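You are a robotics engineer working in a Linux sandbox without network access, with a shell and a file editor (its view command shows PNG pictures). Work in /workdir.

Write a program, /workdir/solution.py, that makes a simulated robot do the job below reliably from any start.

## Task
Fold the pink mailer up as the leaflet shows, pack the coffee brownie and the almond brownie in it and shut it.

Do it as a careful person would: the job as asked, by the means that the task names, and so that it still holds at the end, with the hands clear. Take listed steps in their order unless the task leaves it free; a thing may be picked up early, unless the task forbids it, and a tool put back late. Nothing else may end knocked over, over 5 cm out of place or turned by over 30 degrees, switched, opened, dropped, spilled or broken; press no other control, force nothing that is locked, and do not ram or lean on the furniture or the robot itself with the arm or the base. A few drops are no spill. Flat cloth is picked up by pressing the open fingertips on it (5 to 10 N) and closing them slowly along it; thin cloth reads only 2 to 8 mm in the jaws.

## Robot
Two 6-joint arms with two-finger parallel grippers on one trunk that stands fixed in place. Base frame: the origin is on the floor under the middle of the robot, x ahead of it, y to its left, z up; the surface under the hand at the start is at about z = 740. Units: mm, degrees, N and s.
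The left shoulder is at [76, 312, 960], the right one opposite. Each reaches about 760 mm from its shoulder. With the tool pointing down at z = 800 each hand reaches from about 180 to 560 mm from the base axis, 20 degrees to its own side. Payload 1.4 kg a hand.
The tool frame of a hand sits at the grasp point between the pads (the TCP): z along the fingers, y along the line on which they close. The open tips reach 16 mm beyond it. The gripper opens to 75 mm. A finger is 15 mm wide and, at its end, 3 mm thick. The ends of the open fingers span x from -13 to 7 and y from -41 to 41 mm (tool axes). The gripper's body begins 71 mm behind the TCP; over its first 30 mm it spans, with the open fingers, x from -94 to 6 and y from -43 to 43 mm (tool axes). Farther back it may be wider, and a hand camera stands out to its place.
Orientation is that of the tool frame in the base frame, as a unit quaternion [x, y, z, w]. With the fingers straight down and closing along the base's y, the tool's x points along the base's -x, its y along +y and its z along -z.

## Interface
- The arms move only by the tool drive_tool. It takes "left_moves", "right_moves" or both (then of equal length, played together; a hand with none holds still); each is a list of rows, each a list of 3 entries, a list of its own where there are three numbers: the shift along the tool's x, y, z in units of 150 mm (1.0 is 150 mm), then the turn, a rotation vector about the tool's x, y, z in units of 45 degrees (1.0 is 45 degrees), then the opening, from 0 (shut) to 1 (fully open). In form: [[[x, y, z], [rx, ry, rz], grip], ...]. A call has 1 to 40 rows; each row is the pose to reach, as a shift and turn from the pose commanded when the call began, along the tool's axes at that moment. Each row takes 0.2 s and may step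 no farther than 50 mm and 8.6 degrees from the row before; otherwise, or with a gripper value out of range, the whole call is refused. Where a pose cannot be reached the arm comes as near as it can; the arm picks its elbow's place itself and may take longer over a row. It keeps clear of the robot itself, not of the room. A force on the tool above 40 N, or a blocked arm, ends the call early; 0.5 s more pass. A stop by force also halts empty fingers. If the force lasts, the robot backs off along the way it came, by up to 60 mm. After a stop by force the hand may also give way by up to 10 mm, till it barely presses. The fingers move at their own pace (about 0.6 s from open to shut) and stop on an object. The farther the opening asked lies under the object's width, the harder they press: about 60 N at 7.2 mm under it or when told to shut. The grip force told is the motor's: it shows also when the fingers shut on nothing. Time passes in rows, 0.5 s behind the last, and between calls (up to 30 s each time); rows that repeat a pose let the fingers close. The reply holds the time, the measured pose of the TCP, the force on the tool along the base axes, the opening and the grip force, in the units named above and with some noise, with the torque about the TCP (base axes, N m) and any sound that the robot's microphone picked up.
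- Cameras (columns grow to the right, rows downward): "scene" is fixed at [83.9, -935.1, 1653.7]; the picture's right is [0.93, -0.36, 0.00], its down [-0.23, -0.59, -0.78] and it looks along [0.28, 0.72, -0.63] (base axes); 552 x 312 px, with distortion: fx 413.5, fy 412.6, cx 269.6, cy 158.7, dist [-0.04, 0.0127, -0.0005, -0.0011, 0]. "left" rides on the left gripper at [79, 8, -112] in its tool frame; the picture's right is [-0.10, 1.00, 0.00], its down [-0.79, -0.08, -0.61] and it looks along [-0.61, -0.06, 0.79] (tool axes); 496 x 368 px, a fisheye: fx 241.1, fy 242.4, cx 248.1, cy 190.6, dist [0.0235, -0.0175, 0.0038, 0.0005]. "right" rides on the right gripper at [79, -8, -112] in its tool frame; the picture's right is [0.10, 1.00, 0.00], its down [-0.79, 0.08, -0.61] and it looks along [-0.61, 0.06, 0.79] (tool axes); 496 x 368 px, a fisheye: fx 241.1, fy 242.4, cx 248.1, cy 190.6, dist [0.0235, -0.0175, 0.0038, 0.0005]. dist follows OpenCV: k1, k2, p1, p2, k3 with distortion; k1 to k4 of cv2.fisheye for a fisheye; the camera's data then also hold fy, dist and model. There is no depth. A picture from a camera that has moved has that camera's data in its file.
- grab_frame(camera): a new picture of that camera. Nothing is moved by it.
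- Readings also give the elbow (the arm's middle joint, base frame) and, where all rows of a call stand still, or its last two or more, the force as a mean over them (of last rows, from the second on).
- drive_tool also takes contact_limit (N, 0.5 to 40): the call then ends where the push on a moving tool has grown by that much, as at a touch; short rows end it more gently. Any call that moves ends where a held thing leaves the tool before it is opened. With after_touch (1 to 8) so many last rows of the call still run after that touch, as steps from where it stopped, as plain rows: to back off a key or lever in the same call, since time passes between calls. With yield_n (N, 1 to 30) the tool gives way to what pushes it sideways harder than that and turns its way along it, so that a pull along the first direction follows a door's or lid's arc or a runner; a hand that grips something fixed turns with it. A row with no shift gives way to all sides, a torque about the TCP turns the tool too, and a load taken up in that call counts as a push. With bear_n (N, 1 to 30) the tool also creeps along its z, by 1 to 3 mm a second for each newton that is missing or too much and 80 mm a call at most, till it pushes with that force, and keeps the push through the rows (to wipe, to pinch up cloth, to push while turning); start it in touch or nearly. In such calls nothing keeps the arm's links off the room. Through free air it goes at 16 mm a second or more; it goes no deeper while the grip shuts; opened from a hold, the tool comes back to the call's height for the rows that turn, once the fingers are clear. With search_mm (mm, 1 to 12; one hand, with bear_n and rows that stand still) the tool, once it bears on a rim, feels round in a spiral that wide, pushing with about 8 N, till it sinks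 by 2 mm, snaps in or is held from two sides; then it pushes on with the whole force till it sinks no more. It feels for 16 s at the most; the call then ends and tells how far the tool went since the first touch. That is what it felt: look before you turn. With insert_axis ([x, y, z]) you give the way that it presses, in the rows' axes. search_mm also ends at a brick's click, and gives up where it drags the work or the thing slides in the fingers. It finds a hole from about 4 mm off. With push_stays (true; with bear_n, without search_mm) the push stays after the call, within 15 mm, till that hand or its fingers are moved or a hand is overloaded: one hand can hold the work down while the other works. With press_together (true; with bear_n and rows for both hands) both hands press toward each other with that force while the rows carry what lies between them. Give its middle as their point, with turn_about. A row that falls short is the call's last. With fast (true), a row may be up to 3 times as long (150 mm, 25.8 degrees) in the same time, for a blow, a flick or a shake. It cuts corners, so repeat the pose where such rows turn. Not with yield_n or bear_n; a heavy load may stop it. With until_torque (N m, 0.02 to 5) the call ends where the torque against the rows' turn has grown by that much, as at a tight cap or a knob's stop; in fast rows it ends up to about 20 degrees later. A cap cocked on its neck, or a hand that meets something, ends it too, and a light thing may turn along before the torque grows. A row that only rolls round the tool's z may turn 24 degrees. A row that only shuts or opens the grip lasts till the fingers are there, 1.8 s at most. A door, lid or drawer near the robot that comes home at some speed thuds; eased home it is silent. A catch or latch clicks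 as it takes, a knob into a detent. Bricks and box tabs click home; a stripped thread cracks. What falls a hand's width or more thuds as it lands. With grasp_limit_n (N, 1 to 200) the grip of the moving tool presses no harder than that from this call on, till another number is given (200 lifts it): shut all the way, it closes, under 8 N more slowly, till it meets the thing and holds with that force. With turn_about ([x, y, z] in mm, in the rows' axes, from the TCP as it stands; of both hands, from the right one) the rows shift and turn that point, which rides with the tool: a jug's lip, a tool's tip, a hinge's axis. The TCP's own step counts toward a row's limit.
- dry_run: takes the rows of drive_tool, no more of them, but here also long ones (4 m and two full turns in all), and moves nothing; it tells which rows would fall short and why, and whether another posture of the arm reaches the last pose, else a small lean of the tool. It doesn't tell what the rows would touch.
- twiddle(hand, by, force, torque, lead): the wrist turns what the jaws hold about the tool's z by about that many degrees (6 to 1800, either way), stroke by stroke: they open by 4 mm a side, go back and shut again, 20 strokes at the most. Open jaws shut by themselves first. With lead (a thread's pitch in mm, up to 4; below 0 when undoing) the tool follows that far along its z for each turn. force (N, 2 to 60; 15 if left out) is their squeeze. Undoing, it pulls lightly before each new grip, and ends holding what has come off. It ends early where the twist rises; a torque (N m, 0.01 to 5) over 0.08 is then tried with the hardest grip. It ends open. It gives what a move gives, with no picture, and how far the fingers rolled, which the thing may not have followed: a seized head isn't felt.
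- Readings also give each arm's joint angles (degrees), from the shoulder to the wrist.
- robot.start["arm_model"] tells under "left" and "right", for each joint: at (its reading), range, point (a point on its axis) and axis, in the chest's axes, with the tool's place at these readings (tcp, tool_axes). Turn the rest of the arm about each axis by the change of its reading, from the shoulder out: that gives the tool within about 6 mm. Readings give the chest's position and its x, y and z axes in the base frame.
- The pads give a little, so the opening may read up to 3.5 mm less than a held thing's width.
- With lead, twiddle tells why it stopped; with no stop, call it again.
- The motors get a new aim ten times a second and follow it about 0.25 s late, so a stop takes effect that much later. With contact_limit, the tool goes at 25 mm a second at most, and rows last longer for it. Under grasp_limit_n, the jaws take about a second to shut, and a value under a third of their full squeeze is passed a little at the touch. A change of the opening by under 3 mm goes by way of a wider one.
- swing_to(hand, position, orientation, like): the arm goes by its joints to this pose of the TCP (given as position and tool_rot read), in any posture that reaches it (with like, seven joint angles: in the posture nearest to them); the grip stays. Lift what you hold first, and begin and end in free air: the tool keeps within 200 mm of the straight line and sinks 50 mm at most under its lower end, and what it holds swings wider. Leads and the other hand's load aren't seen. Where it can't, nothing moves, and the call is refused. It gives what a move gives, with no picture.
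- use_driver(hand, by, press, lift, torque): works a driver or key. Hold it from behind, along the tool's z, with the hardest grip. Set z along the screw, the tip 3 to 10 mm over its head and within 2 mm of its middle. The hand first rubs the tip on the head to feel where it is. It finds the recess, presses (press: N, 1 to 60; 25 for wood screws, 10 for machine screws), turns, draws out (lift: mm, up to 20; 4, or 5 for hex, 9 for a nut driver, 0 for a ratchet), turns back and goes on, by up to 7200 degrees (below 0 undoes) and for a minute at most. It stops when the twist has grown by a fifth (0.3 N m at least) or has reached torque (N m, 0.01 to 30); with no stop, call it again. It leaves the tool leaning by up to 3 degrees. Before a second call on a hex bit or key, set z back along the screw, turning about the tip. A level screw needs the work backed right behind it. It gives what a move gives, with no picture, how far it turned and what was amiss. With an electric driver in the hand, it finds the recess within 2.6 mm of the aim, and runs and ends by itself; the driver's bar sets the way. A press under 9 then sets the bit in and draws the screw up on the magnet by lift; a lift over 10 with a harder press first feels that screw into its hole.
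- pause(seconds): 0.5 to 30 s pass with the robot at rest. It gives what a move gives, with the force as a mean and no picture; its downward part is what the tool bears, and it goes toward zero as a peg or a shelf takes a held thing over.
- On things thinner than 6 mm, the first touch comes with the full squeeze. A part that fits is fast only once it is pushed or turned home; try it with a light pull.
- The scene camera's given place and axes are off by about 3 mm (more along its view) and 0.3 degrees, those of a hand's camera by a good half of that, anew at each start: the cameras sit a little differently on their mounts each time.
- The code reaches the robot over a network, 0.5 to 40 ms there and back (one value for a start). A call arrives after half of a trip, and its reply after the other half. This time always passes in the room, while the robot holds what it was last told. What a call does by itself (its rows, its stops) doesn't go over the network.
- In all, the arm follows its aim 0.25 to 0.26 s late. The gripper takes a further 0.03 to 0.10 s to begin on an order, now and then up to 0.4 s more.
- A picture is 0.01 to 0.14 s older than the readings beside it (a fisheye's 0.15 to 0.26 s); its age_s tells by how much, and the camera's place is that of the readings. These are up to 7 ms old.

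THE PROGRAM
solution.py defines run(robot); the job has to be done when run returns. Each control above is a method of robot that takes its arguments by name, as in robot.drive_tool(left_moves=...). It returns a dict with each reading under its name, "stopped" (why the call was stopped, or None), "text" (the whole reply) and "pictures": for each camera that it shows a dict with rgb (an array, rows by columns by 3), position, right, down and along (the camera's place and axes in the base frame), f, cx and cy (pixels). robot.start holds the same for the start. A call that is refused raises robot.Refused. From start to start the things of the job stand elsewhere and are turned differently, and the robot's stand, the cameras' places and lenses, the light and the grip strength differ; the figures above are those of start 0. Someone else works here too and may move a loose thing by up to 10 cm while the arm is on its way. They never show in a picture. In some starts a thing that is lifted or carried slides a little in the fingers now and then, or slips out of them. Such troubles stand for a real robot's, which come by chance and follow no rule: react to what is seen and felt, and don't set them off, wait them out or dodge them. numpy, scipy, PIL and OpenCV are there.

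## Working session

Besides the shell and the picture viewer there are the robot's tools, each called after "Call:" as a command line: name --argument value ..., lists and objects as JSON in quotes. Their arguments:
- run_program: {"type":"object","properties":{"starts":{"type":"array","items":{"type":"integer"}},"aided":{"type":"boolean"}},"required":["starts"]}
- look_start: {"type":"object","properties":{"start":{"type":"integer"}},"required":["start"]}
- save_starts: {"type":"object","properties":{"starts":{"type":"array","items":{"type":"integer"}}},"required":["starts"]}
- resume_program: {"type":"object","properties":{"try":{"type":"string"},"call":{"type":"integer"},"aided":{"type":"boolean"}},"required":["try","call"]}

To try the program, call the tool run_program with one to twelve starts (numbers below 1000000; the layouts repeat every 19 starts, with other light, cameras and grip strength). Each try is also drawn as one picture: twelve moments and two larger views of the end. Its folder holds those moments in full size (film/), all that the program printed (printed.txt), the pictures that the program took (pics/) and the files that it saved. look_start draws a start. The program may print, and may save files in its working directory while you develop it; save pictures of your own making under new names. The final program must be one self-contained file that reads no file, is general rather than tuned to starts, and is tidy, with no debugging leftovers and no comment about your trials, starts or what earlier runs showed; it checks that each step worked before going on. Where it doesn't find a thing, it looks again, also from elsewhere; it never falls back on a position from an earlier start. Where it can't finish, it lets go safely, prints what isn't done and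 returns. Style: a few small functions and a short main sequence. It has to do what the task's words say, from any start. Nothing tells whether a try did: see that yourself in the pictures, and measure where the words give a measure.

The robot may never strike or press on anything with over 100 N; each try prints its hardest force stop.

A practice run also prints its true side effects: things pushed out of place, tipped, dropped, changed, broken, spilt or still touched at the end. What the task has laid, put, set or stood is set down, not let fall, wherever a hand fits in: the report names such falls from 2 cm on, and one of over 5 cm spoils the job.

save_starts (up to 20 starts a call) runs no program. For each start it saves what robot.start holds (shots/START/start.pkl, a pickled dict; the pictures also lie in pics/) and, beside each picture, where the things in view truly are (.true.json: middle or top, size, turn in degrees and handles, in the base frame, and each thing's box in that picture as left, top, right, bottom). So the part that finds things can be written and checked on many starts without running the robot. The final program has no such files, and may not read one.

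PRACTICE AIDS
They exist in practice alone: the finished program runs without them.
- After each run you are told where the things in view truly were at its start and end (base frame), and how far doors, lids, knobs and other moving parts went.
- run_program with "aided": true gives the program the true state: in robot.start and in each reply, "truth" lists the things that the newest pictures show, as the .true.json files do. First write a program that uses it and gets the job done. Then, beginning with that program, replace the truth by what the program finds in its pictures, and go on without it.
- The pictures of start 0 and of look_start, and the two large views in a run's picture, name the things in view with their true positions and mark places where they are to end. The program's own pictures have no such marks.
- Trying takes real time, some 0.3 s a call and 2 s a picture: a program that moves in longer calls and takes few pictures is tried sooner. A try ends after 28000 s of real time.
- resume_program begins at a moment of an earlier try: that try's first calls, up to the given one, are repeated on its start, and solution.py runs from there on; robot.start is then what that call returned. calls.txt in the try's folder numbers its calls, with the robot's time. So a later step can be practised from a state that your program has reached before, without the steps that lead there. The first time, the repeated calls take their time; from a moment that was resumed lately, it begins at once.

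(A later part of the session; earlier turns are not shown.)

```bash
cd /workdir/dev; cat p5_see.py p6_moves.py p6z_look.py
```

```text
# ---------------------------------------------------------------- seeing

def stencil(outlines, yaw, step):
    """A kernel that averages a plan view over these outlines."""
    half = int(max(np.linalg.norm(outline, axis=1).max() for outline in outlines) / step) + 2
    kernel = np.zeros((2 * half + 1, 2 * half + 1), np.uint8)
    for outline in outlines:
        cv2.fillPoly(kernel, [np.int32(16 * (outline @ turn(Z * yaw)[:2, :2].T / step + half))], 1, cv2.LINE_8, 4)
    return np.float32(kernel / kernel.sum())


def best_match(rate, xs, ys, yaws):
    """The best of the marks that a function gives for each yaw to all places of a plan view, and its pose."""
    marks = np.array([rate(yaw) for yaw in yaws])
    k, j, i = np.unravel_index(marks.argmax(), marks.shape)
    return marks.max(), lying(xs[i], ys[j], yaws[k])


def find_blank(camera):
    """The flat blank's rough pose, or None."""
    xs, ys = np.arange(-100, 900, 8), np.arange(-700, 700, 8)
    plan, outlines = camera.plan(camera.card, xs, ys, TABLE + CARD), [points[:, :2] for points in BORDERS.values()]
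    mark, box = best_match(lambda yaw: cv2.filter2D(plan, -1, stencil(outlines, yaw, 8)), xs, ys, np.arange(0, 360, 4))
    return box if mark > 0.55 else None


def find_leaflet(camera, box):
    """The x at which the bare table ends beyond the flat blank."""
    xs, ys = np.arange(box[0, 3], 1000, 2), np.arange(-100, 101, 10)
    other = camera.plan(camera.pink - camera.yellow > 0.22, xs, ys, TABLE)
    blank_end = apply(box, OUTLINE)[:, 0].max()
    other[:, xs < blank_end] = 0
    other[:, -40:] = 1
    lasting = cv2.blur(other, (30, 1), anchor=(0, 0))
    return np.percentile(xs[((other > 0.5) & (lasting > 0.8)).argmax(1)], 30)


def rectangle(left, right, low, high):
    return np.array([(left, low), (right, low), (right, high), (left, high)])


WRAPPER = rectangle(-50, 50, -18, 18)
AROUND = [rectangle(-50, 50, 22, 30), rectangle(-50, 50, -30, -22), rectangle(55, 63, -18, 18), rectangle(-63, -55, -18, 18)]


def find_brownie(camera, name, near, reach, far):
    """A brownie's pose within reach of a place: where its wrapper stands out on all four sides. None if nowhere."""
    if name == "almond":
        colour = np.clip(-0.4 * camera.yellow - 0.7 * camera.pink, -0.1, 0.4)
    else:
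        colour = 0.6 * camera.light - camera.yellow - 3 * np.maximum(abs(camera.pink - 0.08) - 0.14, 0)
    bare = (camera.lit > 0.9) & (camera.yellow > -0.2) & (abs(camera.pink) < 0.15)

    def search(near, reach, step, yaws):
        def mean(image, outline, yaw):
            return cv2.filter2D(image, -1, stencil([outline], yaw, step))

        def rate(yaw):
            sides = [mean(around, side, yaw) for side in AROUND]
            return mean(inside, WRAPPER, yaw) - 0.7 * np.max(sides, 0) - 0.3 * np.mean(sides, 0) - unlikely

        xs, ys = (np.arange(middle - reach - 70, middle + reach + 71, step) for middle in near[:2])
        plan, wood, card = (camera.plan(image, xs, ys, TABLE + 19) for image in (colour, bare, camera.card > 0.5))
        weighted, wood, card = (cv2.blur(image, (180 // step, 180 // step)) for image in (plan * wood, wood, card))
        around = np.maximum(plan, weighted / (wood + 1e-3) - 0.08)
        inside = cv2.morphologyEx(plan, cv2.MORPH_CLOSE, np.ones((10 // step | 1,) * 2))
        unlikely = 2 * np.maximum(0.5 - wood - card, 0) + (xs > far - 45) + (np.hypot(xs - near[0], ys[:, None] - near[1]) > reach)
        return best_match(rate, xs, ys, yaws)

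    _, found = search(near, reach, 3, np.arange(0, 180, 10))
    mark, found = search(found[:, 3], 9, 1, heading(found[:, 0]) + np.arange(-9, 10, 1.5))
    note('mark', round(float(mark), 2))
    return found if mark > (0.14 if camera.fisheye and reach > 200 else 0.09) else None


def silhouette(camera, borders, contents):
    mask = np.zeros(camera.card.shape, np.uint8)
    pixels = np.int32(16 * camera.project(np.vstack(borders)))
    for part in np.split(pixels, np.cumsum([len(points) for points in borders[:-1]])):
        cv2.fillPoly(mask, [part], 1, cv2.LINE_8, 4)
    return cv2.fillConvexPoly(mask, cv2.convexHull(np.int32(camera.project(contents))), 0)


def climb(rate, x, moves, steps):
    """Goes uphill along these moves, in ever finer steps."""
    best = rate(x)
    for step in steps:
        before = None
        while best != before:
            before = best
            for move in [sign * step * move for move in moves for sign in (1, -1)]:
                while (mark := rate(x + move)) > best:
                    best, x = mark, x + move
    return x


def fit_mailer(cameras, box, angles, unsure=(), locked=()):
    """The mailer's pose and angles whose silhouettes cover the most pink, and how well they do.

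    Angles that are neither flat nor locked are refined; those that are unsure are tried over their whole range.
    """
    names = [name for name in PANELS if (angles[name] or name in unsure) and name not in locked]
    first = np.array([*box[:2, 3], heading(box[:, 0]), *[angles[name] for name in names]], float)
    moves = dict(zip(["x", "y", "yaw", *names], np.diag([1, 1, 0.5] + [1.5] * len(names))))
    if "back" in moves and "lid" in moves:
        moves["slant"] = moves["back"] - moves["lid"]

    def masks(x):
        borders = shape(lying(*x[:3]), {**angles, **dict(zip(names, x[3:]))})
        return [silhouette(camera, borders, apply(lying(*x[:3]), CONTENTS * ("front" in locked))) for camera in cameras]

    def rate(x):
        covered = sum(cv2.mean(camera.card, mask)[0] * cv2.countNonZero(mask) for camera, mask in zip(cameras, masks(x)))
        return covered - 3 * np.abs(x - first)[3:].sum() - 1000 * np.maximum(-8 - x[3:], 0).sum()

    x = first
    for _ in range(2):
        x = climb(rate, x, list(moves.values())[:3], (16, 4))
        for name in [name for name in names if name in unsure]:
            x = max([x] + [x + moves[name] / 1.5 * (angle - x[3 + names.index(name)]) for angle in range(0, 121, 6)], key=rate)
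    x = climb(rate, x, moves.values(), (4, 2, 1, 0.5))
    inside = np.concatenate([camera.card[mask > 0] for camera, mask in zip(cameras, masks(x))])
    return lying(*x[:3]), {**angles, **dict(zip(names, x[3:]))}, inside.sum() / max(abs(inside).sum(), 2000)


def find_edges(camera, points, outward, reach):
    """Where the pink ends, near these points of the camera's frame: pixels, and which were found."""
    px = camera.pixels(points)
    normal = camera.pixels(points + outward) - px
    normal /= np.linalg.norm(normal, axis=1)[:, None] + 1e-9
    d = np.arange(-reach - 3, reach + 3.01, 0.5)
    line = px[:, None] + d[None, :, None] * normal[:, None]
    pink, lit = sample(camera.pink, line), sample(camera.lit, line)
    fall = (pink[:, 4:-8] - pink[:, 8:-4]) * (np.minimum(lit[:, :-12], lit[:, 12:]) > 0.5)
    k, i = fall[:, 1:-1].argmax(1) + 1, np.arange(len(px))
    a, b, c = fall[i, k - 1], fall[i, k], fall[i, k + 1]
    shift = d[6:-6][k] + 0.25 * np.clip((a - c) / (a - 2 * b + c - 1e-9), -2, 2)
    return px + shift[:, None] * normal, b > 0.12


def fit_blank(camera, seen):
    """The flat blank's pose in the camera's frame and its covariance; None where too few edges agree."""
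    def covered(x):
        spots = apply(nudge(x) @ seen, OUTLINE - 8 * OUTWARD)
        return sample(camera.card, camera.pixels(spots)[:, None]).sum() - 0.1 * (x[3:] ** 2).sum()

    seen = nudge(climb(covered, np.zeros(6), np.diag([3, 3, 0, 1, 1, 1]), (4, 2, 1))) @ seen
    along = np.cross(Z, OUTWARD)
    for reach in (20, 14, 8, 4, 3):
        points = apply(seen, OUTLINE)
        tangent = camera.pixels(points + along @ seen[:3, :3].T) - camera.pixels(points)
        target, found = find_edges(camera, points, OUTWARD @ seen[:3, :3].T, reach)
        normal = (tangent[:, ::-1] * [1, -1] / (np.linalg.norm(tangent, axis=1)[:, None] + 1e-9))[found]
        for _ in range(5):
            miss, J = slopes(lambda x: ((camera.pixels(apply(nudge(x) @ seen, OUTLINE[found])) - target[found]) * normal).sum(1), np.zeros(6))
            weight = 1 / (1 + (miss / (0.3 + reach / 8)) ** 2)
            firm = (J.T * weight) @ J + np.diag([1, 1, 1, 10, 10, 10]) * (0.3 if reach > 10 else 1e-3)
            seen = nudge(-np.linalg.solve(firm, (J.T * weight) @ miss)) @ seen
    note(f'{(abs(miss) < 0.8).sum()}/{found.sum()}')
    if (abs(miss) < 0.8).sum() < max(200, 0.7 * found.sum()):
        return None
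    return seen, 8 * np.linalg.inv(firm) + np.diag([0.4, 0.4, 0.4, 0.1, 0.1, 0.1]) ** 2


# ---------------------------------------------------------------- moves

PAD, CORNER, TOE, SLOPE, CHISEL, HEEL = np.array([(-2.0, 0, 16), (4, 0, 16), (-8, 0, 16), (-41, 0, -26), (4, 20, 16), (6, 0, -71)])
ENDS = {"front": -1, "back": 1}


def leaning(p, lean, towards=0, roll=0):
    """A fingertip's pose: the hand leans towards a heading, and so does its camera unless the hand is rolled."""
    return pose(p, turn(Z * towards) @ turn(Y * lean) @ turn(Z * roll) @ np.diag([1.0, -1, -1]))


def hold(hands, arm, p, lean, towards, gap=45, force=17, level=1.5):
    """Presses the card down under both fingertips; the push stays."""
    down = leaning((*p, level), lean, towards)
    above = pose(-down[:3, 2] * 40 + Z * 70) @ down
    hands.place(hands.path(arm, CORNER).jaws(gap).swing(above).to(pose(Z * 25) @ down).to(pose(Z * 8) @ down, pace=9))
    hands.play(hands.path(arm, CORNER).to(down, pace=1.5).to(push=-Z * force).wait(1))


def lift_off(hands, arm, up=90):
    return hands.path(arm, arm.point * [1, arm.side, 1]).to(push=[0, 0, 0]).by(Z * up)


def withdraw(hands):
    """Lets go, and draws the hands that are low back along their fingers and up."""
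    paths = [Path(arm).jaws(arm.gap + 14, 3).to(push=[0, 0, 0]) for arm in hands.both if arm.place[2, 3] < TABLE + 215]
    if paths:
        hands.play(*[path.by(-path.T[:3, 2] * 60, pace=15).by(Z * 50) for path in paths])


class Span:
    """A pinch that lifts a flat flap: one fingertip stands in its crease, the other takes its edge, and the hand rolls."""

    def __init__(self, hands, arm, crease, inward, camera, width, lean=0):
        self.hands, self.arm, self.inward, self.width = hands, arm, inward, width
        self.start = spot((*crease, 0), lean * np.array([cos(camera), sin(camera)]), camera)
        self.x = 4 if lean else -2

    def path(self, gap):
        return self.hands.path(self.arm, [self.x, np.sign(self.start[:3, 1] @ self.inward) * gap / 2, 16])

    def at(self, roll, inside, up):
        return pose(self.start[:3, 3] + self.inward * inside + Z * up, turn(np.cross(Z, self.inward) * roll) @ self.start[:3, :3])

    def lift(self, top):
        hands, width, inside = self.hands, self.width, (72 - self.width) / 2 - 1.5
        hands.place(self.path(72).jaws(72).swing(self.at(-2, inside, 76)).to(self.at(-2, inside, 6)))
        hands.play(self.path(72).to(self.at(-2, inside, 1), pace=1.2).to(push=-Z * 9).wait(1))
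        hands.play(self.path(72).jaws(width + 1, 3).to(push=-Z * 18).jaws(width - 6, 4), grasp_limit_n=20)
        report(hands, 'squeezed')
        hands.play(self.path(width).to(self.at(top, -1.5, 1), push=-Z * 11 / sin(top), pace=6).wait(1))
        report(hands, f'roll {top}', self.arm.name)

    def drop(self, roll, gap=72):
        hands = self.hands
        hands.play(self.path(self.width).to(self.at(roll, -1.5, 1), pace=6).wait(1))
        hands.play(self.path(gap).jaws(gap, 3))
        path = self.path(gap).to(push=[0, 0, 0])
        hands.play(path.by(-path.T[:3, 2] * 45, pace=12))
        report(hands, 'opened', self.arm.name)


# ---------------------------------------------------------------- looking and sliding

SURVEY = leaning([150, -15, 215], 33)
SHUT_JAWS = np.array([(4, 0, 21), (4, 42, -60), (4, -42, -60)])
VIEWS = [SURVEY, spot([60, 0, 150]), spot([150, 20, 110], (27, 0), -25), leaning([190, 30, 110], 50, 0, -90),
         spot([40, -50, 110], (0, -31)), spot([-30, 60, 100], (17, -11), -105), spot([90, 100, 110], (6, -6), 10),
         leaning([150, 0, 130], 35, 0, 170), spot([120, -30, 100], (-11, 6), -63)]


def over_mailer(hands, low=(340, -50), high=(435, 50)):
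    """A frame at the mailer, square to the robot and within easy reach."""
    return pose([*np.clip(hands.box[:2, 3], low, high), 0]) @ ROBOT


def park(hands, *arms):
    hands.play(*[Path(arm).jaws(0).swing(leaning([340, 360, 220], 15)) for arm in arms])


def stand_aside(hands, *arms):
    hands.play(*[Path(arm).jaws(0).swing(spot([510, -10, 240], camera=160)) for arm in arms])


def see_table(hands):
    """Finds the flat blank, the leaflet and the brownies."""
    stand_aside(hands, *hands.both)
    for arm in (None, None, *hands.both):
        if arm:
            park(hands, arm)
        camera = hands.look(arm)
        box = find_blank(camera)
        if box is not None:
            hands.box = fit_mailer([camera], box, hands.angles)[0]
            hands.far = find_leaflet(camera, hands.box)
            hands.brownies = {name: find_brownie(camera, name, [450, 0], 620, hands.far) for name in ("almond", "coffee")}
            return
    raise NotDone("the mailer was not found")


def calibrate(hands):
    """Learns the errors of both arms' readings from how their cameras see the flat blank."""
    see_table(hands)
    for _ in range(3):
        box = hands.box
        for arm in hands.both:
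            arm.sights, arm.error = [], arm.error * 0
            frame = over_mailer(hands, (340, -30 - 40 * arm.side), (400, 30 - 40 * arm.side))
            for view in [view for view in VIEWS if Path(arm, frame).room(view) > 2]:
                hands.play(Path(arm, frame).swing(view).wait(1))
                camera = hands.look(arm)
                fit = fit_blank(camera, inv(camera.pose) @ box)
                if fit:
                    arm.calibrate(box @ inv(fit[0]), fit[1])
                    note(arm.name[0], round(arm.misfit))
            hands.play(Path(arm, frame).swing(SURVEY))
            stand_aside(hands, arm)
        see_table(hands)
        moved = apart(box, hands.box)
        if np.linalg.norm(moved * [1, 1, 0, 0, 0, 3]) < 5 and min(len(arm.sights) for arm in hands.both) >= 3:
            return
    raise NotDone("the hands' cameras did not get a steady view of the blank")


def locate(hands, expected=None):
    """Looks at the mailer from both sides and measures its pose and its angles, above all those that should have changed."""
    expected = expected or {}
    unsure = [name for name in expected if expected[name] > 0]
    for _ in range(3):
        frame = over_mailer(hands)
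        hands.play(*[Path(arm, frame).jaws(0).swing(SURVEY).wait(1) for arm in hands.both])
        cameras = [hands.look(arm) for arm in hands.both]
        for arm, camera in zip(hands.both, cameras):
            cv2.fillConvexPoly(camera.card, np.int32(camera.project(apply(arm.place, SHUT_JAWS))), 0)
        hands.box, hands.angles, fit = fit_mailer(cameras, hands.box, {**hands.angles, **expected}, unsure, hands.locked)
        if fit > 0.7 and np.linalg.norm(apart(frame, over_mailer(hands))[:2]) < 60:
            return
        unsure, expected = [name for name in PANELS if name != "floor"], {}
    raise NotDone("the mailer was lost from sight")


def reaching(arm, p):
    """A fingertip on a point of the base frame: the hand leans outward, away from the trunk, and far off towards its shoulder."""
    home = (arm.base[:2, 3] - p[:2])[::-1] * [-arm.side, 1]
    far = np.interp(np.linalg.norm(home), (420, 710), (0, 1))
    lean = unit(home) * 52 * far + [18 * (1 - far), np.clip((300 - p[0]) / 4, 0, 20)]
    return spot(apply(inv(ROBOT), p) * [arm.side, 1, 1], lean, 0)


def slide(hands, trails, force=5):
    """Presses a fingertip on the first point of each arm's trail and draws what is under it along, pulling harder while it lags."""
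    def ends(step):
        return [step(Path(arm), reaching(arm, trail[0])) for arm, trail in trails.items()]

    hands.place(*ends(lambda path, T: path.jaws(0).swing(pose([20, 0, 90]) @ T).to(pose(Z * 25) @ T).to(pose(Z * 8) @ T, pace=9)), within=3)
    hands.play(*ends(lambda path, T: path.to(T, pace=1.5).to(push=-Z * force).wait(1)))
    count, more = len(next(iter(trails.values()))), dict.fromkeys(trails, 0)
    for first in range(1, count + 20, 4):
        paths = [Path(arm) for arm in trails]
        for path in paths:
            for i in np.unique(np.minimum(range(first, first + 4), count - 1)):
                before, T = (reaching(path.arm, p) for p in trails[path.arm][i - 1:i + 1])
                step = (T - before)[:3, 3]
                path.to(T, push=more[path.arm] + force * (0.5 * step / (np.linalg.norm(step) + 0.2) - Z))
        hands.play(*[path.wait(1) for path in paths])
        for path in paths:
            more[path.arm] += 0.8 * (path.arm.felt() - path.arm.push) @ path.frame[:3, :3] * [1, 1, 0]
        report(hands, f'slid {first}/{count}')
        if first + 4 >= count and max(np.linalg.norm((path.T - path.local(path.arm.place))[:2, 3]) for path in paths) < 3:
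            break
    paths = [Path(arm) for arm in trails]
    hands.play(*[path.to(path.local(path.arm.place), push=-Z * force).to(push=[0, 0, 0]).by([20, 0, 90]) for path in paths])


def far_end(hands, box):
    """The least x of the leaning leaflet's foot that leaves room for the mailer at this pose."""
    return (np.vstack(shape(box, hands.angles)) - Z * TABLE).dot([1, 0, -0.5]).max()


def bring(hands):
    """Slides and turns the mailer to its station straight ahead, stroke by stroke and clear of the leaflet."""
    x, yaw = hands.station
    for slack in [1.4] + [1] * 8:
        miss = wrap(yaw - heading(hands.box[:, 0]))
        if (np.abs([hands.box[0, 3] - x, hands.box[1, 3], miss]) < slack * np.array([10, 20, 4.5])).all():
            return
        stroke = miss / np.ceil(abs(miss) / 62 + 1e-6)
        goal = lying(x if stroke == miss else max(x, hands.box[0, 3] - 20), 0, heading(hands.box[:, 0]) + stroke)
        count = int((np.linalg.norm(apart(hands.box, goal)[:2]) + 2 * abs(stroke)) / 9) + 3
        poses = [between(hands.box, goal, share) for share in np.linspace(0, 1, count)]
        limit = max(hands.far - 8, far_end(hands, hands.box))
        poses = [pose(-X * max(0, far_end(hands, T) - limit)) @ T for T in poses]
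        across = hands.box[:3, :3].T @ turn(Z * -stroke / 2) @ Y * (128 if hands.angles["back"] > 30 else 112)
        try:
            slide(hands, {arm: [apply(T, Z * CARD - across * arm.side) for T in poses] for arm in hands.both})
            hands.box = poses[-1]
        except Bumped:
            withdraw(hands)
        locate(hands)
    raise NotDone("the mailer could not be slid into place")
```

```bash
cd /workdir/dev; cat p7_fold.py p9z_main.py
```

```text
# ---------------------------------------------------------------- folding

def spring(angle, rest, stiffness):
    """The torque that a crease takes at this angle when it last came to rest at that one."""
    return stiffness * np.clip(angle - rest, 0, 0.44 * angle + 6)


def table(x, *rows):
    """Interpolates rows of numbers by their first column."""
    first, *others = np.transpose(rows)
    return [np.interp(x, first, column) for column in others]


def loosen_side(hands, arm):
    span = Span(hands, arm, (INNER, -14), -X, -90, 62, 15)
    span.lift(45)
    span.drop(22)


def loosen_back(hands, arm):
    span = Span(hands, arm, (118, 63), -Y, 0, 58)
    span.lift(58)
    span.drop(22, 64)


def loosen_front(hands, arm):
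    span = Span(hands, arm, (60, -END), Y, 0, 60, 22)
    span.lift(41)
    span.drop(22)


def push_back(hands, arm, top, holder):
    """Sweeps the back wall up to this angle from the side."""
    def at(angle):
        r, u, lean = table(angle, (4, 80, 100, 60), (8, 75, 90, 62), (20, 68, 86, 70), (32, 60, 82, 75), (60, 50, 78, 76),
                           (100, 52, 74, 72), (120, 54, 72, 60), (140, 54, 70, 52))
        return leaning([u, END + r * cos(angle), r * sin(angle)], lean, -5, -90)

    def add(path, angle, rest, more=0):
        force = more + (spring(angle, rest, 4.4) + 30 * cos(angle) * (angle > rest)) / 55
        path.to(at(angle), push=(Z * cos(angle) - Y * sin(angle)) * force, pace=8)

    rest = hands.angles["back"]
    first = max(4, rest - 16)
    entry = pose(X * 90) @ at(first)
    hands.place(hands.path(arm, CORNER).jaws(0).swing(pose([20, 0, 70]) @ entry).to(entry, pace=15))
    hold(hands, hands.other(arm), *holder)
    path = hands.path(arm, CORNER).to(at(first), pace=12)
    for angle in np.linspace(first, top, 12):
        add(path, angle, rest + 5)
    add(path, top, rest + 5, 5 * (top > 120))
    hands.play(path.wait(3))
    report(hands, 'back top', 'scene')
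    path, rest = hands.path(arm, CORNER), 0.56 * top - 3
    for angle in np.linspace(top, rest - 18, 7):
        add(path, angle, rest)
    hands.play(path.to(push=[0, 0, 0]).by(X * 110, pace=15).by([20, 0, 70]))
    hands.play(lift_off(hands, hands.other(arm), 60))
    report(hands, 'back free', 'scene')


def start_back(hands, arm):
    push_back(hands, arm, 88, ((15, -28), 25, -5, 52))


def finish_back(hands, arm):
    push_back(hands, arm, 140, ((0, -100), 45, -22, 30))


def at_front(angle):
    """The pose of the near fingertip on the outside of the front wall."""
    r, tilt, lean = table(angle, (0, 59, 22, 12), (16, 54, 25, 12), (30, 52, 27, 12), (50, 50, 26, 17), (70, 48, 18, 22),
                          (90, 48, 10, 27), (115, 49, 8, 32), (140, 50, 8, 32))
    return spot([68, -END - r * cos(angle), r * sin(angle)], (lean, -tilt), 0)


def push_front(hands, arm):
    """Gets the near finger's pad under the front wall's edge and sweeps the wall up."""
    def add(path, angle, rest, more=0):
        path.to(at_front(angle), push=(Z * cos(angle) + Y * sin(angle)) * (more + spring(angle, rest, 4.4) / 55), pace=8)

    tip, entry = CHISEL, pose(-Y * 16) @ at_front(4)
    hands.place(hands.path(arm, tip).jaws(40).swing(pose([0, 30, 100]) @ entry).to(pose(Z * 40) @ entry).to(pose(Z * 16) @ entry, pace=12), within=3)
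    hands.place(hands.path(arm, tip).to(entry, pace=4))
    hold(hands, hands.other(arm), (12, 28), 40, 0, 24)
    path = hands.path(arm, tip)
    for angle in np.linspace(4, 140, 12):
        add(path, angle, hands.angles["front"], *table(angle, (4, 0), (16, 1.3), (45, 1.8), (70, 0.6), (90, 0)))
    add(path, 140, hands.angles["front"], 5)
    hands.play(path.wait(3))
    report(hands, 'front top', 'scene')
    path = hands.path(arm, tip)
    for angle in np.linspace(140, 66, 6):
        add(path, angle, 76)
    hands.play(path.by(Z * 40, pace=15).by([60, 0, 50]))
    hands.play(lift_off(hands, hands.other(arm), 80))
    report(hands, 'front free', 'scene')


def fold_ear(hands, arm, wall):
    """Bends the ear of the front or back wall well past square."""
    end, ear = ENDS[wall], (wall + " ear", 1)
    reach, high, rest = (40, 42, 75) if hands.angles[wall] > 86 else (44, 20, 0)

    def add(path, angle, rest):
        panel = folded(ear, {wall: hands.angles[wall], ear: angle})
        yaw, = table(angle, (0, -35), (60, -5), (160, 0)) if end < 0 else table(angle, (30, -3), (90, -40), (160, -68))
        return path.to(leaning(np.maximum(apply(panel, [EAR + reach, end * (END + high), -5]), [0, -200, 8]), 42, yaw, -90),
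                       push=panel[:3, 2] * spring(angle, rest, 1.44) / (reach + 2), pace=10)

    sweep = np.linspace(0.7 * rest - 32, 160, 10)
    first = add(hands.path(arm), sweep[0], rest).T
    hands.place(hands.path(arm).jaws(0).swing(pose([70, 0, 60]) @ first).to(pose([45, 0, 10]) @ first), within=3)
    path = hands.path(arm).to(first, pace=12)
    for angle in sweep:
        add(path, angle, rest)
    hands.play(path.wait(2))
    report(hands, wall + ' ear top', 'scene')
    path = hands.path(arm)
    for angle in range(140, 59, -20):
        add(path, angle, 82)
    hands.play(path.by([60, 0, 30], pace=20))
    report(hands, wall + ' ear free', 'scene')


def fold_ears(hands, arm):
    hold(hands, hands.other(arm), (140, -12), 15, 0, 55)
    fold_ear(hands, arm, "back")
    fold_ear(hands, arm, "front")
    hands.play(lift_off(hands, hands.other(arm), 90))


def sideways(p, lean, pitch=20):
    """A pose with the jaws closing across a side wall, pitched away from the lid."""
    return pose(p, turn(Y * lean) @ turn(X * pitch) @ leaning(p, 0, -90)[:3, :3])


def square_walls(hands, arm):
    """Stands the front and back walls upright by bearing on their ears; the other hand keeps them so."""
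    def path(wall):
        return hands.path(arms[wall], SLOPE + Y * (31 if wall == "back" else 10))

    def at(wall, share):
        ear, first = (wall + " ear", 1), hands.angles[wall]
        panel = folded(ear, {wall: first + share * (94 - first), ear: hands.angles[ear[0], arms[wall].side]})
        return leaning(apply(panel, [EAR + 30, ENDS[wall] * 121.4, 0]), 42, 0, 180)

    holder = hands.other(arm)
    arms = {"front": arm, "back": holder}
    hands.place(*[path(wall).jaws(62 * (wall == "back")).swing(pose([50, -20, 60]) @ at(wall, 0)).to(pose(Z * 20) @ at(wall, 0), pace=15)
                  for wall in arms], within=2.5)
    hands.play(*[path(wall).to(at(wall, 0), pace=4).to(push=-Z * 6).wait(1) for wall in arms])
    report(hands, 'landed', 'scene')
    paths = {"front": path("front"), "back": path("back").wait(3)}
    for wall in arms:
        for share in np.linspace(0, 1, 8)[1:]:
            paths[wall].to(at(wall, share), push=[0, -1.5 * ENDS[wall], -6 - 5 * share], pace=7)
    hands.play(*[path.wait(2) for path in paths.values()])
    report(hands, 'squared', 'scene')
    hands.play(hands.path(holder, SLOPE).to(push=-Z * 20).wait(2))
    hands.play(lift_off(hands, arm, 30).by([70, 0, 20]), hands.path(holder, SLOPE).wait(4).jaws(48, 3))
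    report(hands, 'pressed', 'scene')


ROLL = ((12, 28, 38, 0, 68, 20, 0.2, -0.4), (28, 40, 34, 0, 74, 20, 0.6, -0.4), (38, 48, 32, 28, 76, 20, 0.8, -0.2),
        (48, 55, 31, 56, 76, 20, 0.9, 0), (66, 76, 30, 56, 73, 24, 1.6, 0.4), (76, 90, 30, 50, 58, 32, 2, 1),
        (84, 104, 30, 45, 44, 40, 2.4, 1.6), (89, 120, 30, 39, 31, 45, 2.6, 2.4), (90, 136, 32, 32, 22, 48, 2.6, 2.5),
        (90, 152, 36, 24, 14, 48, 2.4, 2.5), (90, 168, 40, 17, 6, 48, 2, 2.5))


def roll_side(hands, arm):
    """Scoops a side up by its inner wall and pinches it over the ears."""
    hands.place(hands.path(arm, PAD).jaws(0).swing(sideways([270, 24, 80], 60)).to(sideways([255, 24, 30], 60)), within=3)
    hands.place(hands.path(arm, PAD).to(sideways([245, 24, 6], 60), pace=6))
    path = hands.path(arm, PAD).to(sideways([216, 24, 6], 60), pace=10)
    for outer, bend, reach, gap, lean, pitch, inward, down in ROLL:
        angles = {("outer", 1): outer, ("rim", 1): bend / 2, ("inner", 1): bend / 2}
        touch = apply(folded(("inner", 1), angles), [INNER + reach, 24, -2])
        path.jaws(gap).to(sideways(touch, lean, pitch) @ pose(-Y * gap / 2), push=[-inward, 0, -down], pace=16)
    hands.play(path.wait(1), grasp_limit_n=35)
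    report(hands, 'rolled', 'scene')


def press_rim(hands, arm, gap, force, lean=0):
    """The jaws hold a side together while the gripper's body bears on its rim."""
    path = hands.path(arm, HEEL).to(sideways([95.5, -42, 66], lean, 48), push=-Z * min(force, 14), pace=8)
    hands.play(path.jaws(gap, 2).to(push=-Z * force).wait(3))
    report(hands, f'rim {gap} {force} {lean}', 'scene')


def take_side(hands, arm):
    """Holds the box by a side that is home."""
    above = pose(Z * 70) @ sideways([95.5, -42, 66], 0, 48)
    hands.place(hands.path(arm, HEEL).jaws(36).swing(pose([10, 0, 40]) @ above).to(above), within=2.5)
    hands.play(hands.path(arm, HEEL).by(-Z * 64, pace=10).by(-Z * 6, pace=3).jaws(12, 3))
    press_rim(hands, arm, 8, 13)


def lock_side(hands, arm, holder):
    """Presses a rolled side home, with the jaws firm and light by turns, till its tabs are heard to click."""
    hands.play(hands.path(arm, HEEL).jaws(16).to(sideways([95.5, -42, 66], 0, 48), push=-Z * 10, pace=8).wait(3))
    press_rim(hands, arm, 7, 14)
    if holder:
        with suppress(Bumped):
            press_rim(hands, arm, 10.2, 25, -2)
        hands.play(hands.path(holder, SLOPE).to(push=[0, 0, 0], rows=10).by(Z * 14, pace=3).by([50, 0, 50]))
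    for lean, force in ((-3, 27), (-6, 28), (-3, 29.5), (-6, 30), (0, 28), (-3, 30), (-9, 30)) * 2:
        with suppress(Bumped):
            press_rim(hands, arm, 7, 14, lean)
            if "click" in hands.heard:
                return
            press_rim(hands, arm, 10.2, force, lean)


def let_go(hands, *arms):
    hands.play(*[hands.path(arm, HEEL).jaws(34, 3).to(push=[0, 0, 0]).by([0, -20, 90], pace=20) for arm in arms])
    report(hands, 'free', 'scene')


# ---------------------------------------------------------------- the job

WORK = 435
SIDE_WALL = ("outer", "rim", "inner")


def bend(hands, step, arm, expected, least):
    """Repeats a step till the panels that it bends are seen to stand at this angle at least."""
    for _ in range(5):
        bring(hands)
        try:
            step(hands, arm)
        except Bumped:
            withdraw(hands)
        locate(hands, expected)
        if min(hands.angles[name] for name, angle in expected.items() if angle > least) > least:
            return
    raise NotDone(f"step {step.__name__} did not bend the card far enough")


def clear_table(hands):
    for name in hands.brownies:
        clear_away(hands, name)
    locate(hands)


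def back_station(hands, room):
    """The back wall is worked where that much room is left before the leaflet; turned a little where it is far off."""
    x = min(hands.far - room, WORK - 10)
    return x, -90 - np.clip((x - 385) / 4, 0, 10)


def begin_back(hands):
    hands.station = back_station(hands, 312) if hands.far > 630 else (hands.far - 290, -55)
    bring(hands)
    if min(len(arm.sights) for arm in hands.both) < 7:
        calibrate(hands)
        locate(hands)
    bend(hands, loosen_back, hands.right, {"back": 20}, 11)
    hands.station = back_station(hands, 312)
    bend(hands, start_back, hands.right, {"back": 45, "lid": -5}, 30)


def raise_back(hands):
    if hands.box[0, 3] < 375:
        hands.station = back_station(hands, 228)
    bend(hands, finish_back, hands.right, {"back": 73}, 56)
    hands.station = WORK, -90


def raise_front(hands):
    for arm in hands.both:
        bend(hands, loosen_side, arm, {("inner", arm.side): 16}, 10)
    bend(hands, loosen_front, hands.right, {"front": 16}, 9)
    bend(hands, push_front, hands.right, {"front": 74}, 58)


def turn_ears(hands):
    for arm in hands.both:
        bend(hands, fold_ears, arm, {("front ear", arm.side): 85, ("back ear", arm.side): 85}, 60)


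def raise_side(hands, arm):
    """Rolls a side up till it clicks, while the other hand holds the far ears or the far side."""
    other, second = hands.other(arm), bool(hands.locked)
    for _ in range(3):
        hands.heard = ""
        try:
            take_side(hands, other) if second else square_walls(hands, arm)
            hands.angles.update(front=88, back=88)
            fold_ear(hands, arm, "back")
            roll_side(hands, arm)
            lock_side(hands, arm, None if second else other)
            let_go(hands, arm, *[other] * second)
        except Bumped:
            withdraw(hands)
        if "click" in hands.heard:
            names = [(name, arm.side) for name in (*SIDE_WALL, "front ear", "back ear")]
            hands.angles.update(dict.fromkeys(names, 90))
            hands.locked.update(names, ["front"])
            return locate(hands)
        locate(hands, {(name, arm.side): 60 for name in SIDE_WALL})
    raise NotDone(f"the {arm.name} side wall did not click home")


def raise_sides(hands):
    raise_side(hands, hands.right)
    raise_side(hands, hands.left)


def pack_both(hands):
    pack(hands, "almond", 31, -14)
    pack(hands, "coffee", -19, 3)


def shut_lid(hands):
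    locate(hands)
    fold_wings(hands)
    tuck_in(hands, hands.right)
    hands.angles.update({"back": 88, ("wing", 1): 90, ("wing", -1): 90})
    locate(hands, {"lid": 90, "tuck": 88})


STEPS = (calibrate, clear_table, begin_back, raise_back, raise_front, turn_ears, raise_sides, pack_both, shut_lid)


def run(robot):
    hands = Hands(robot)
    try:
        for step in STEPS:
            step(hands)
    except (NotDone, robot.Refused) as trouble:
        print(f"Not done, from {step.__name__} on: {trouble}")
```

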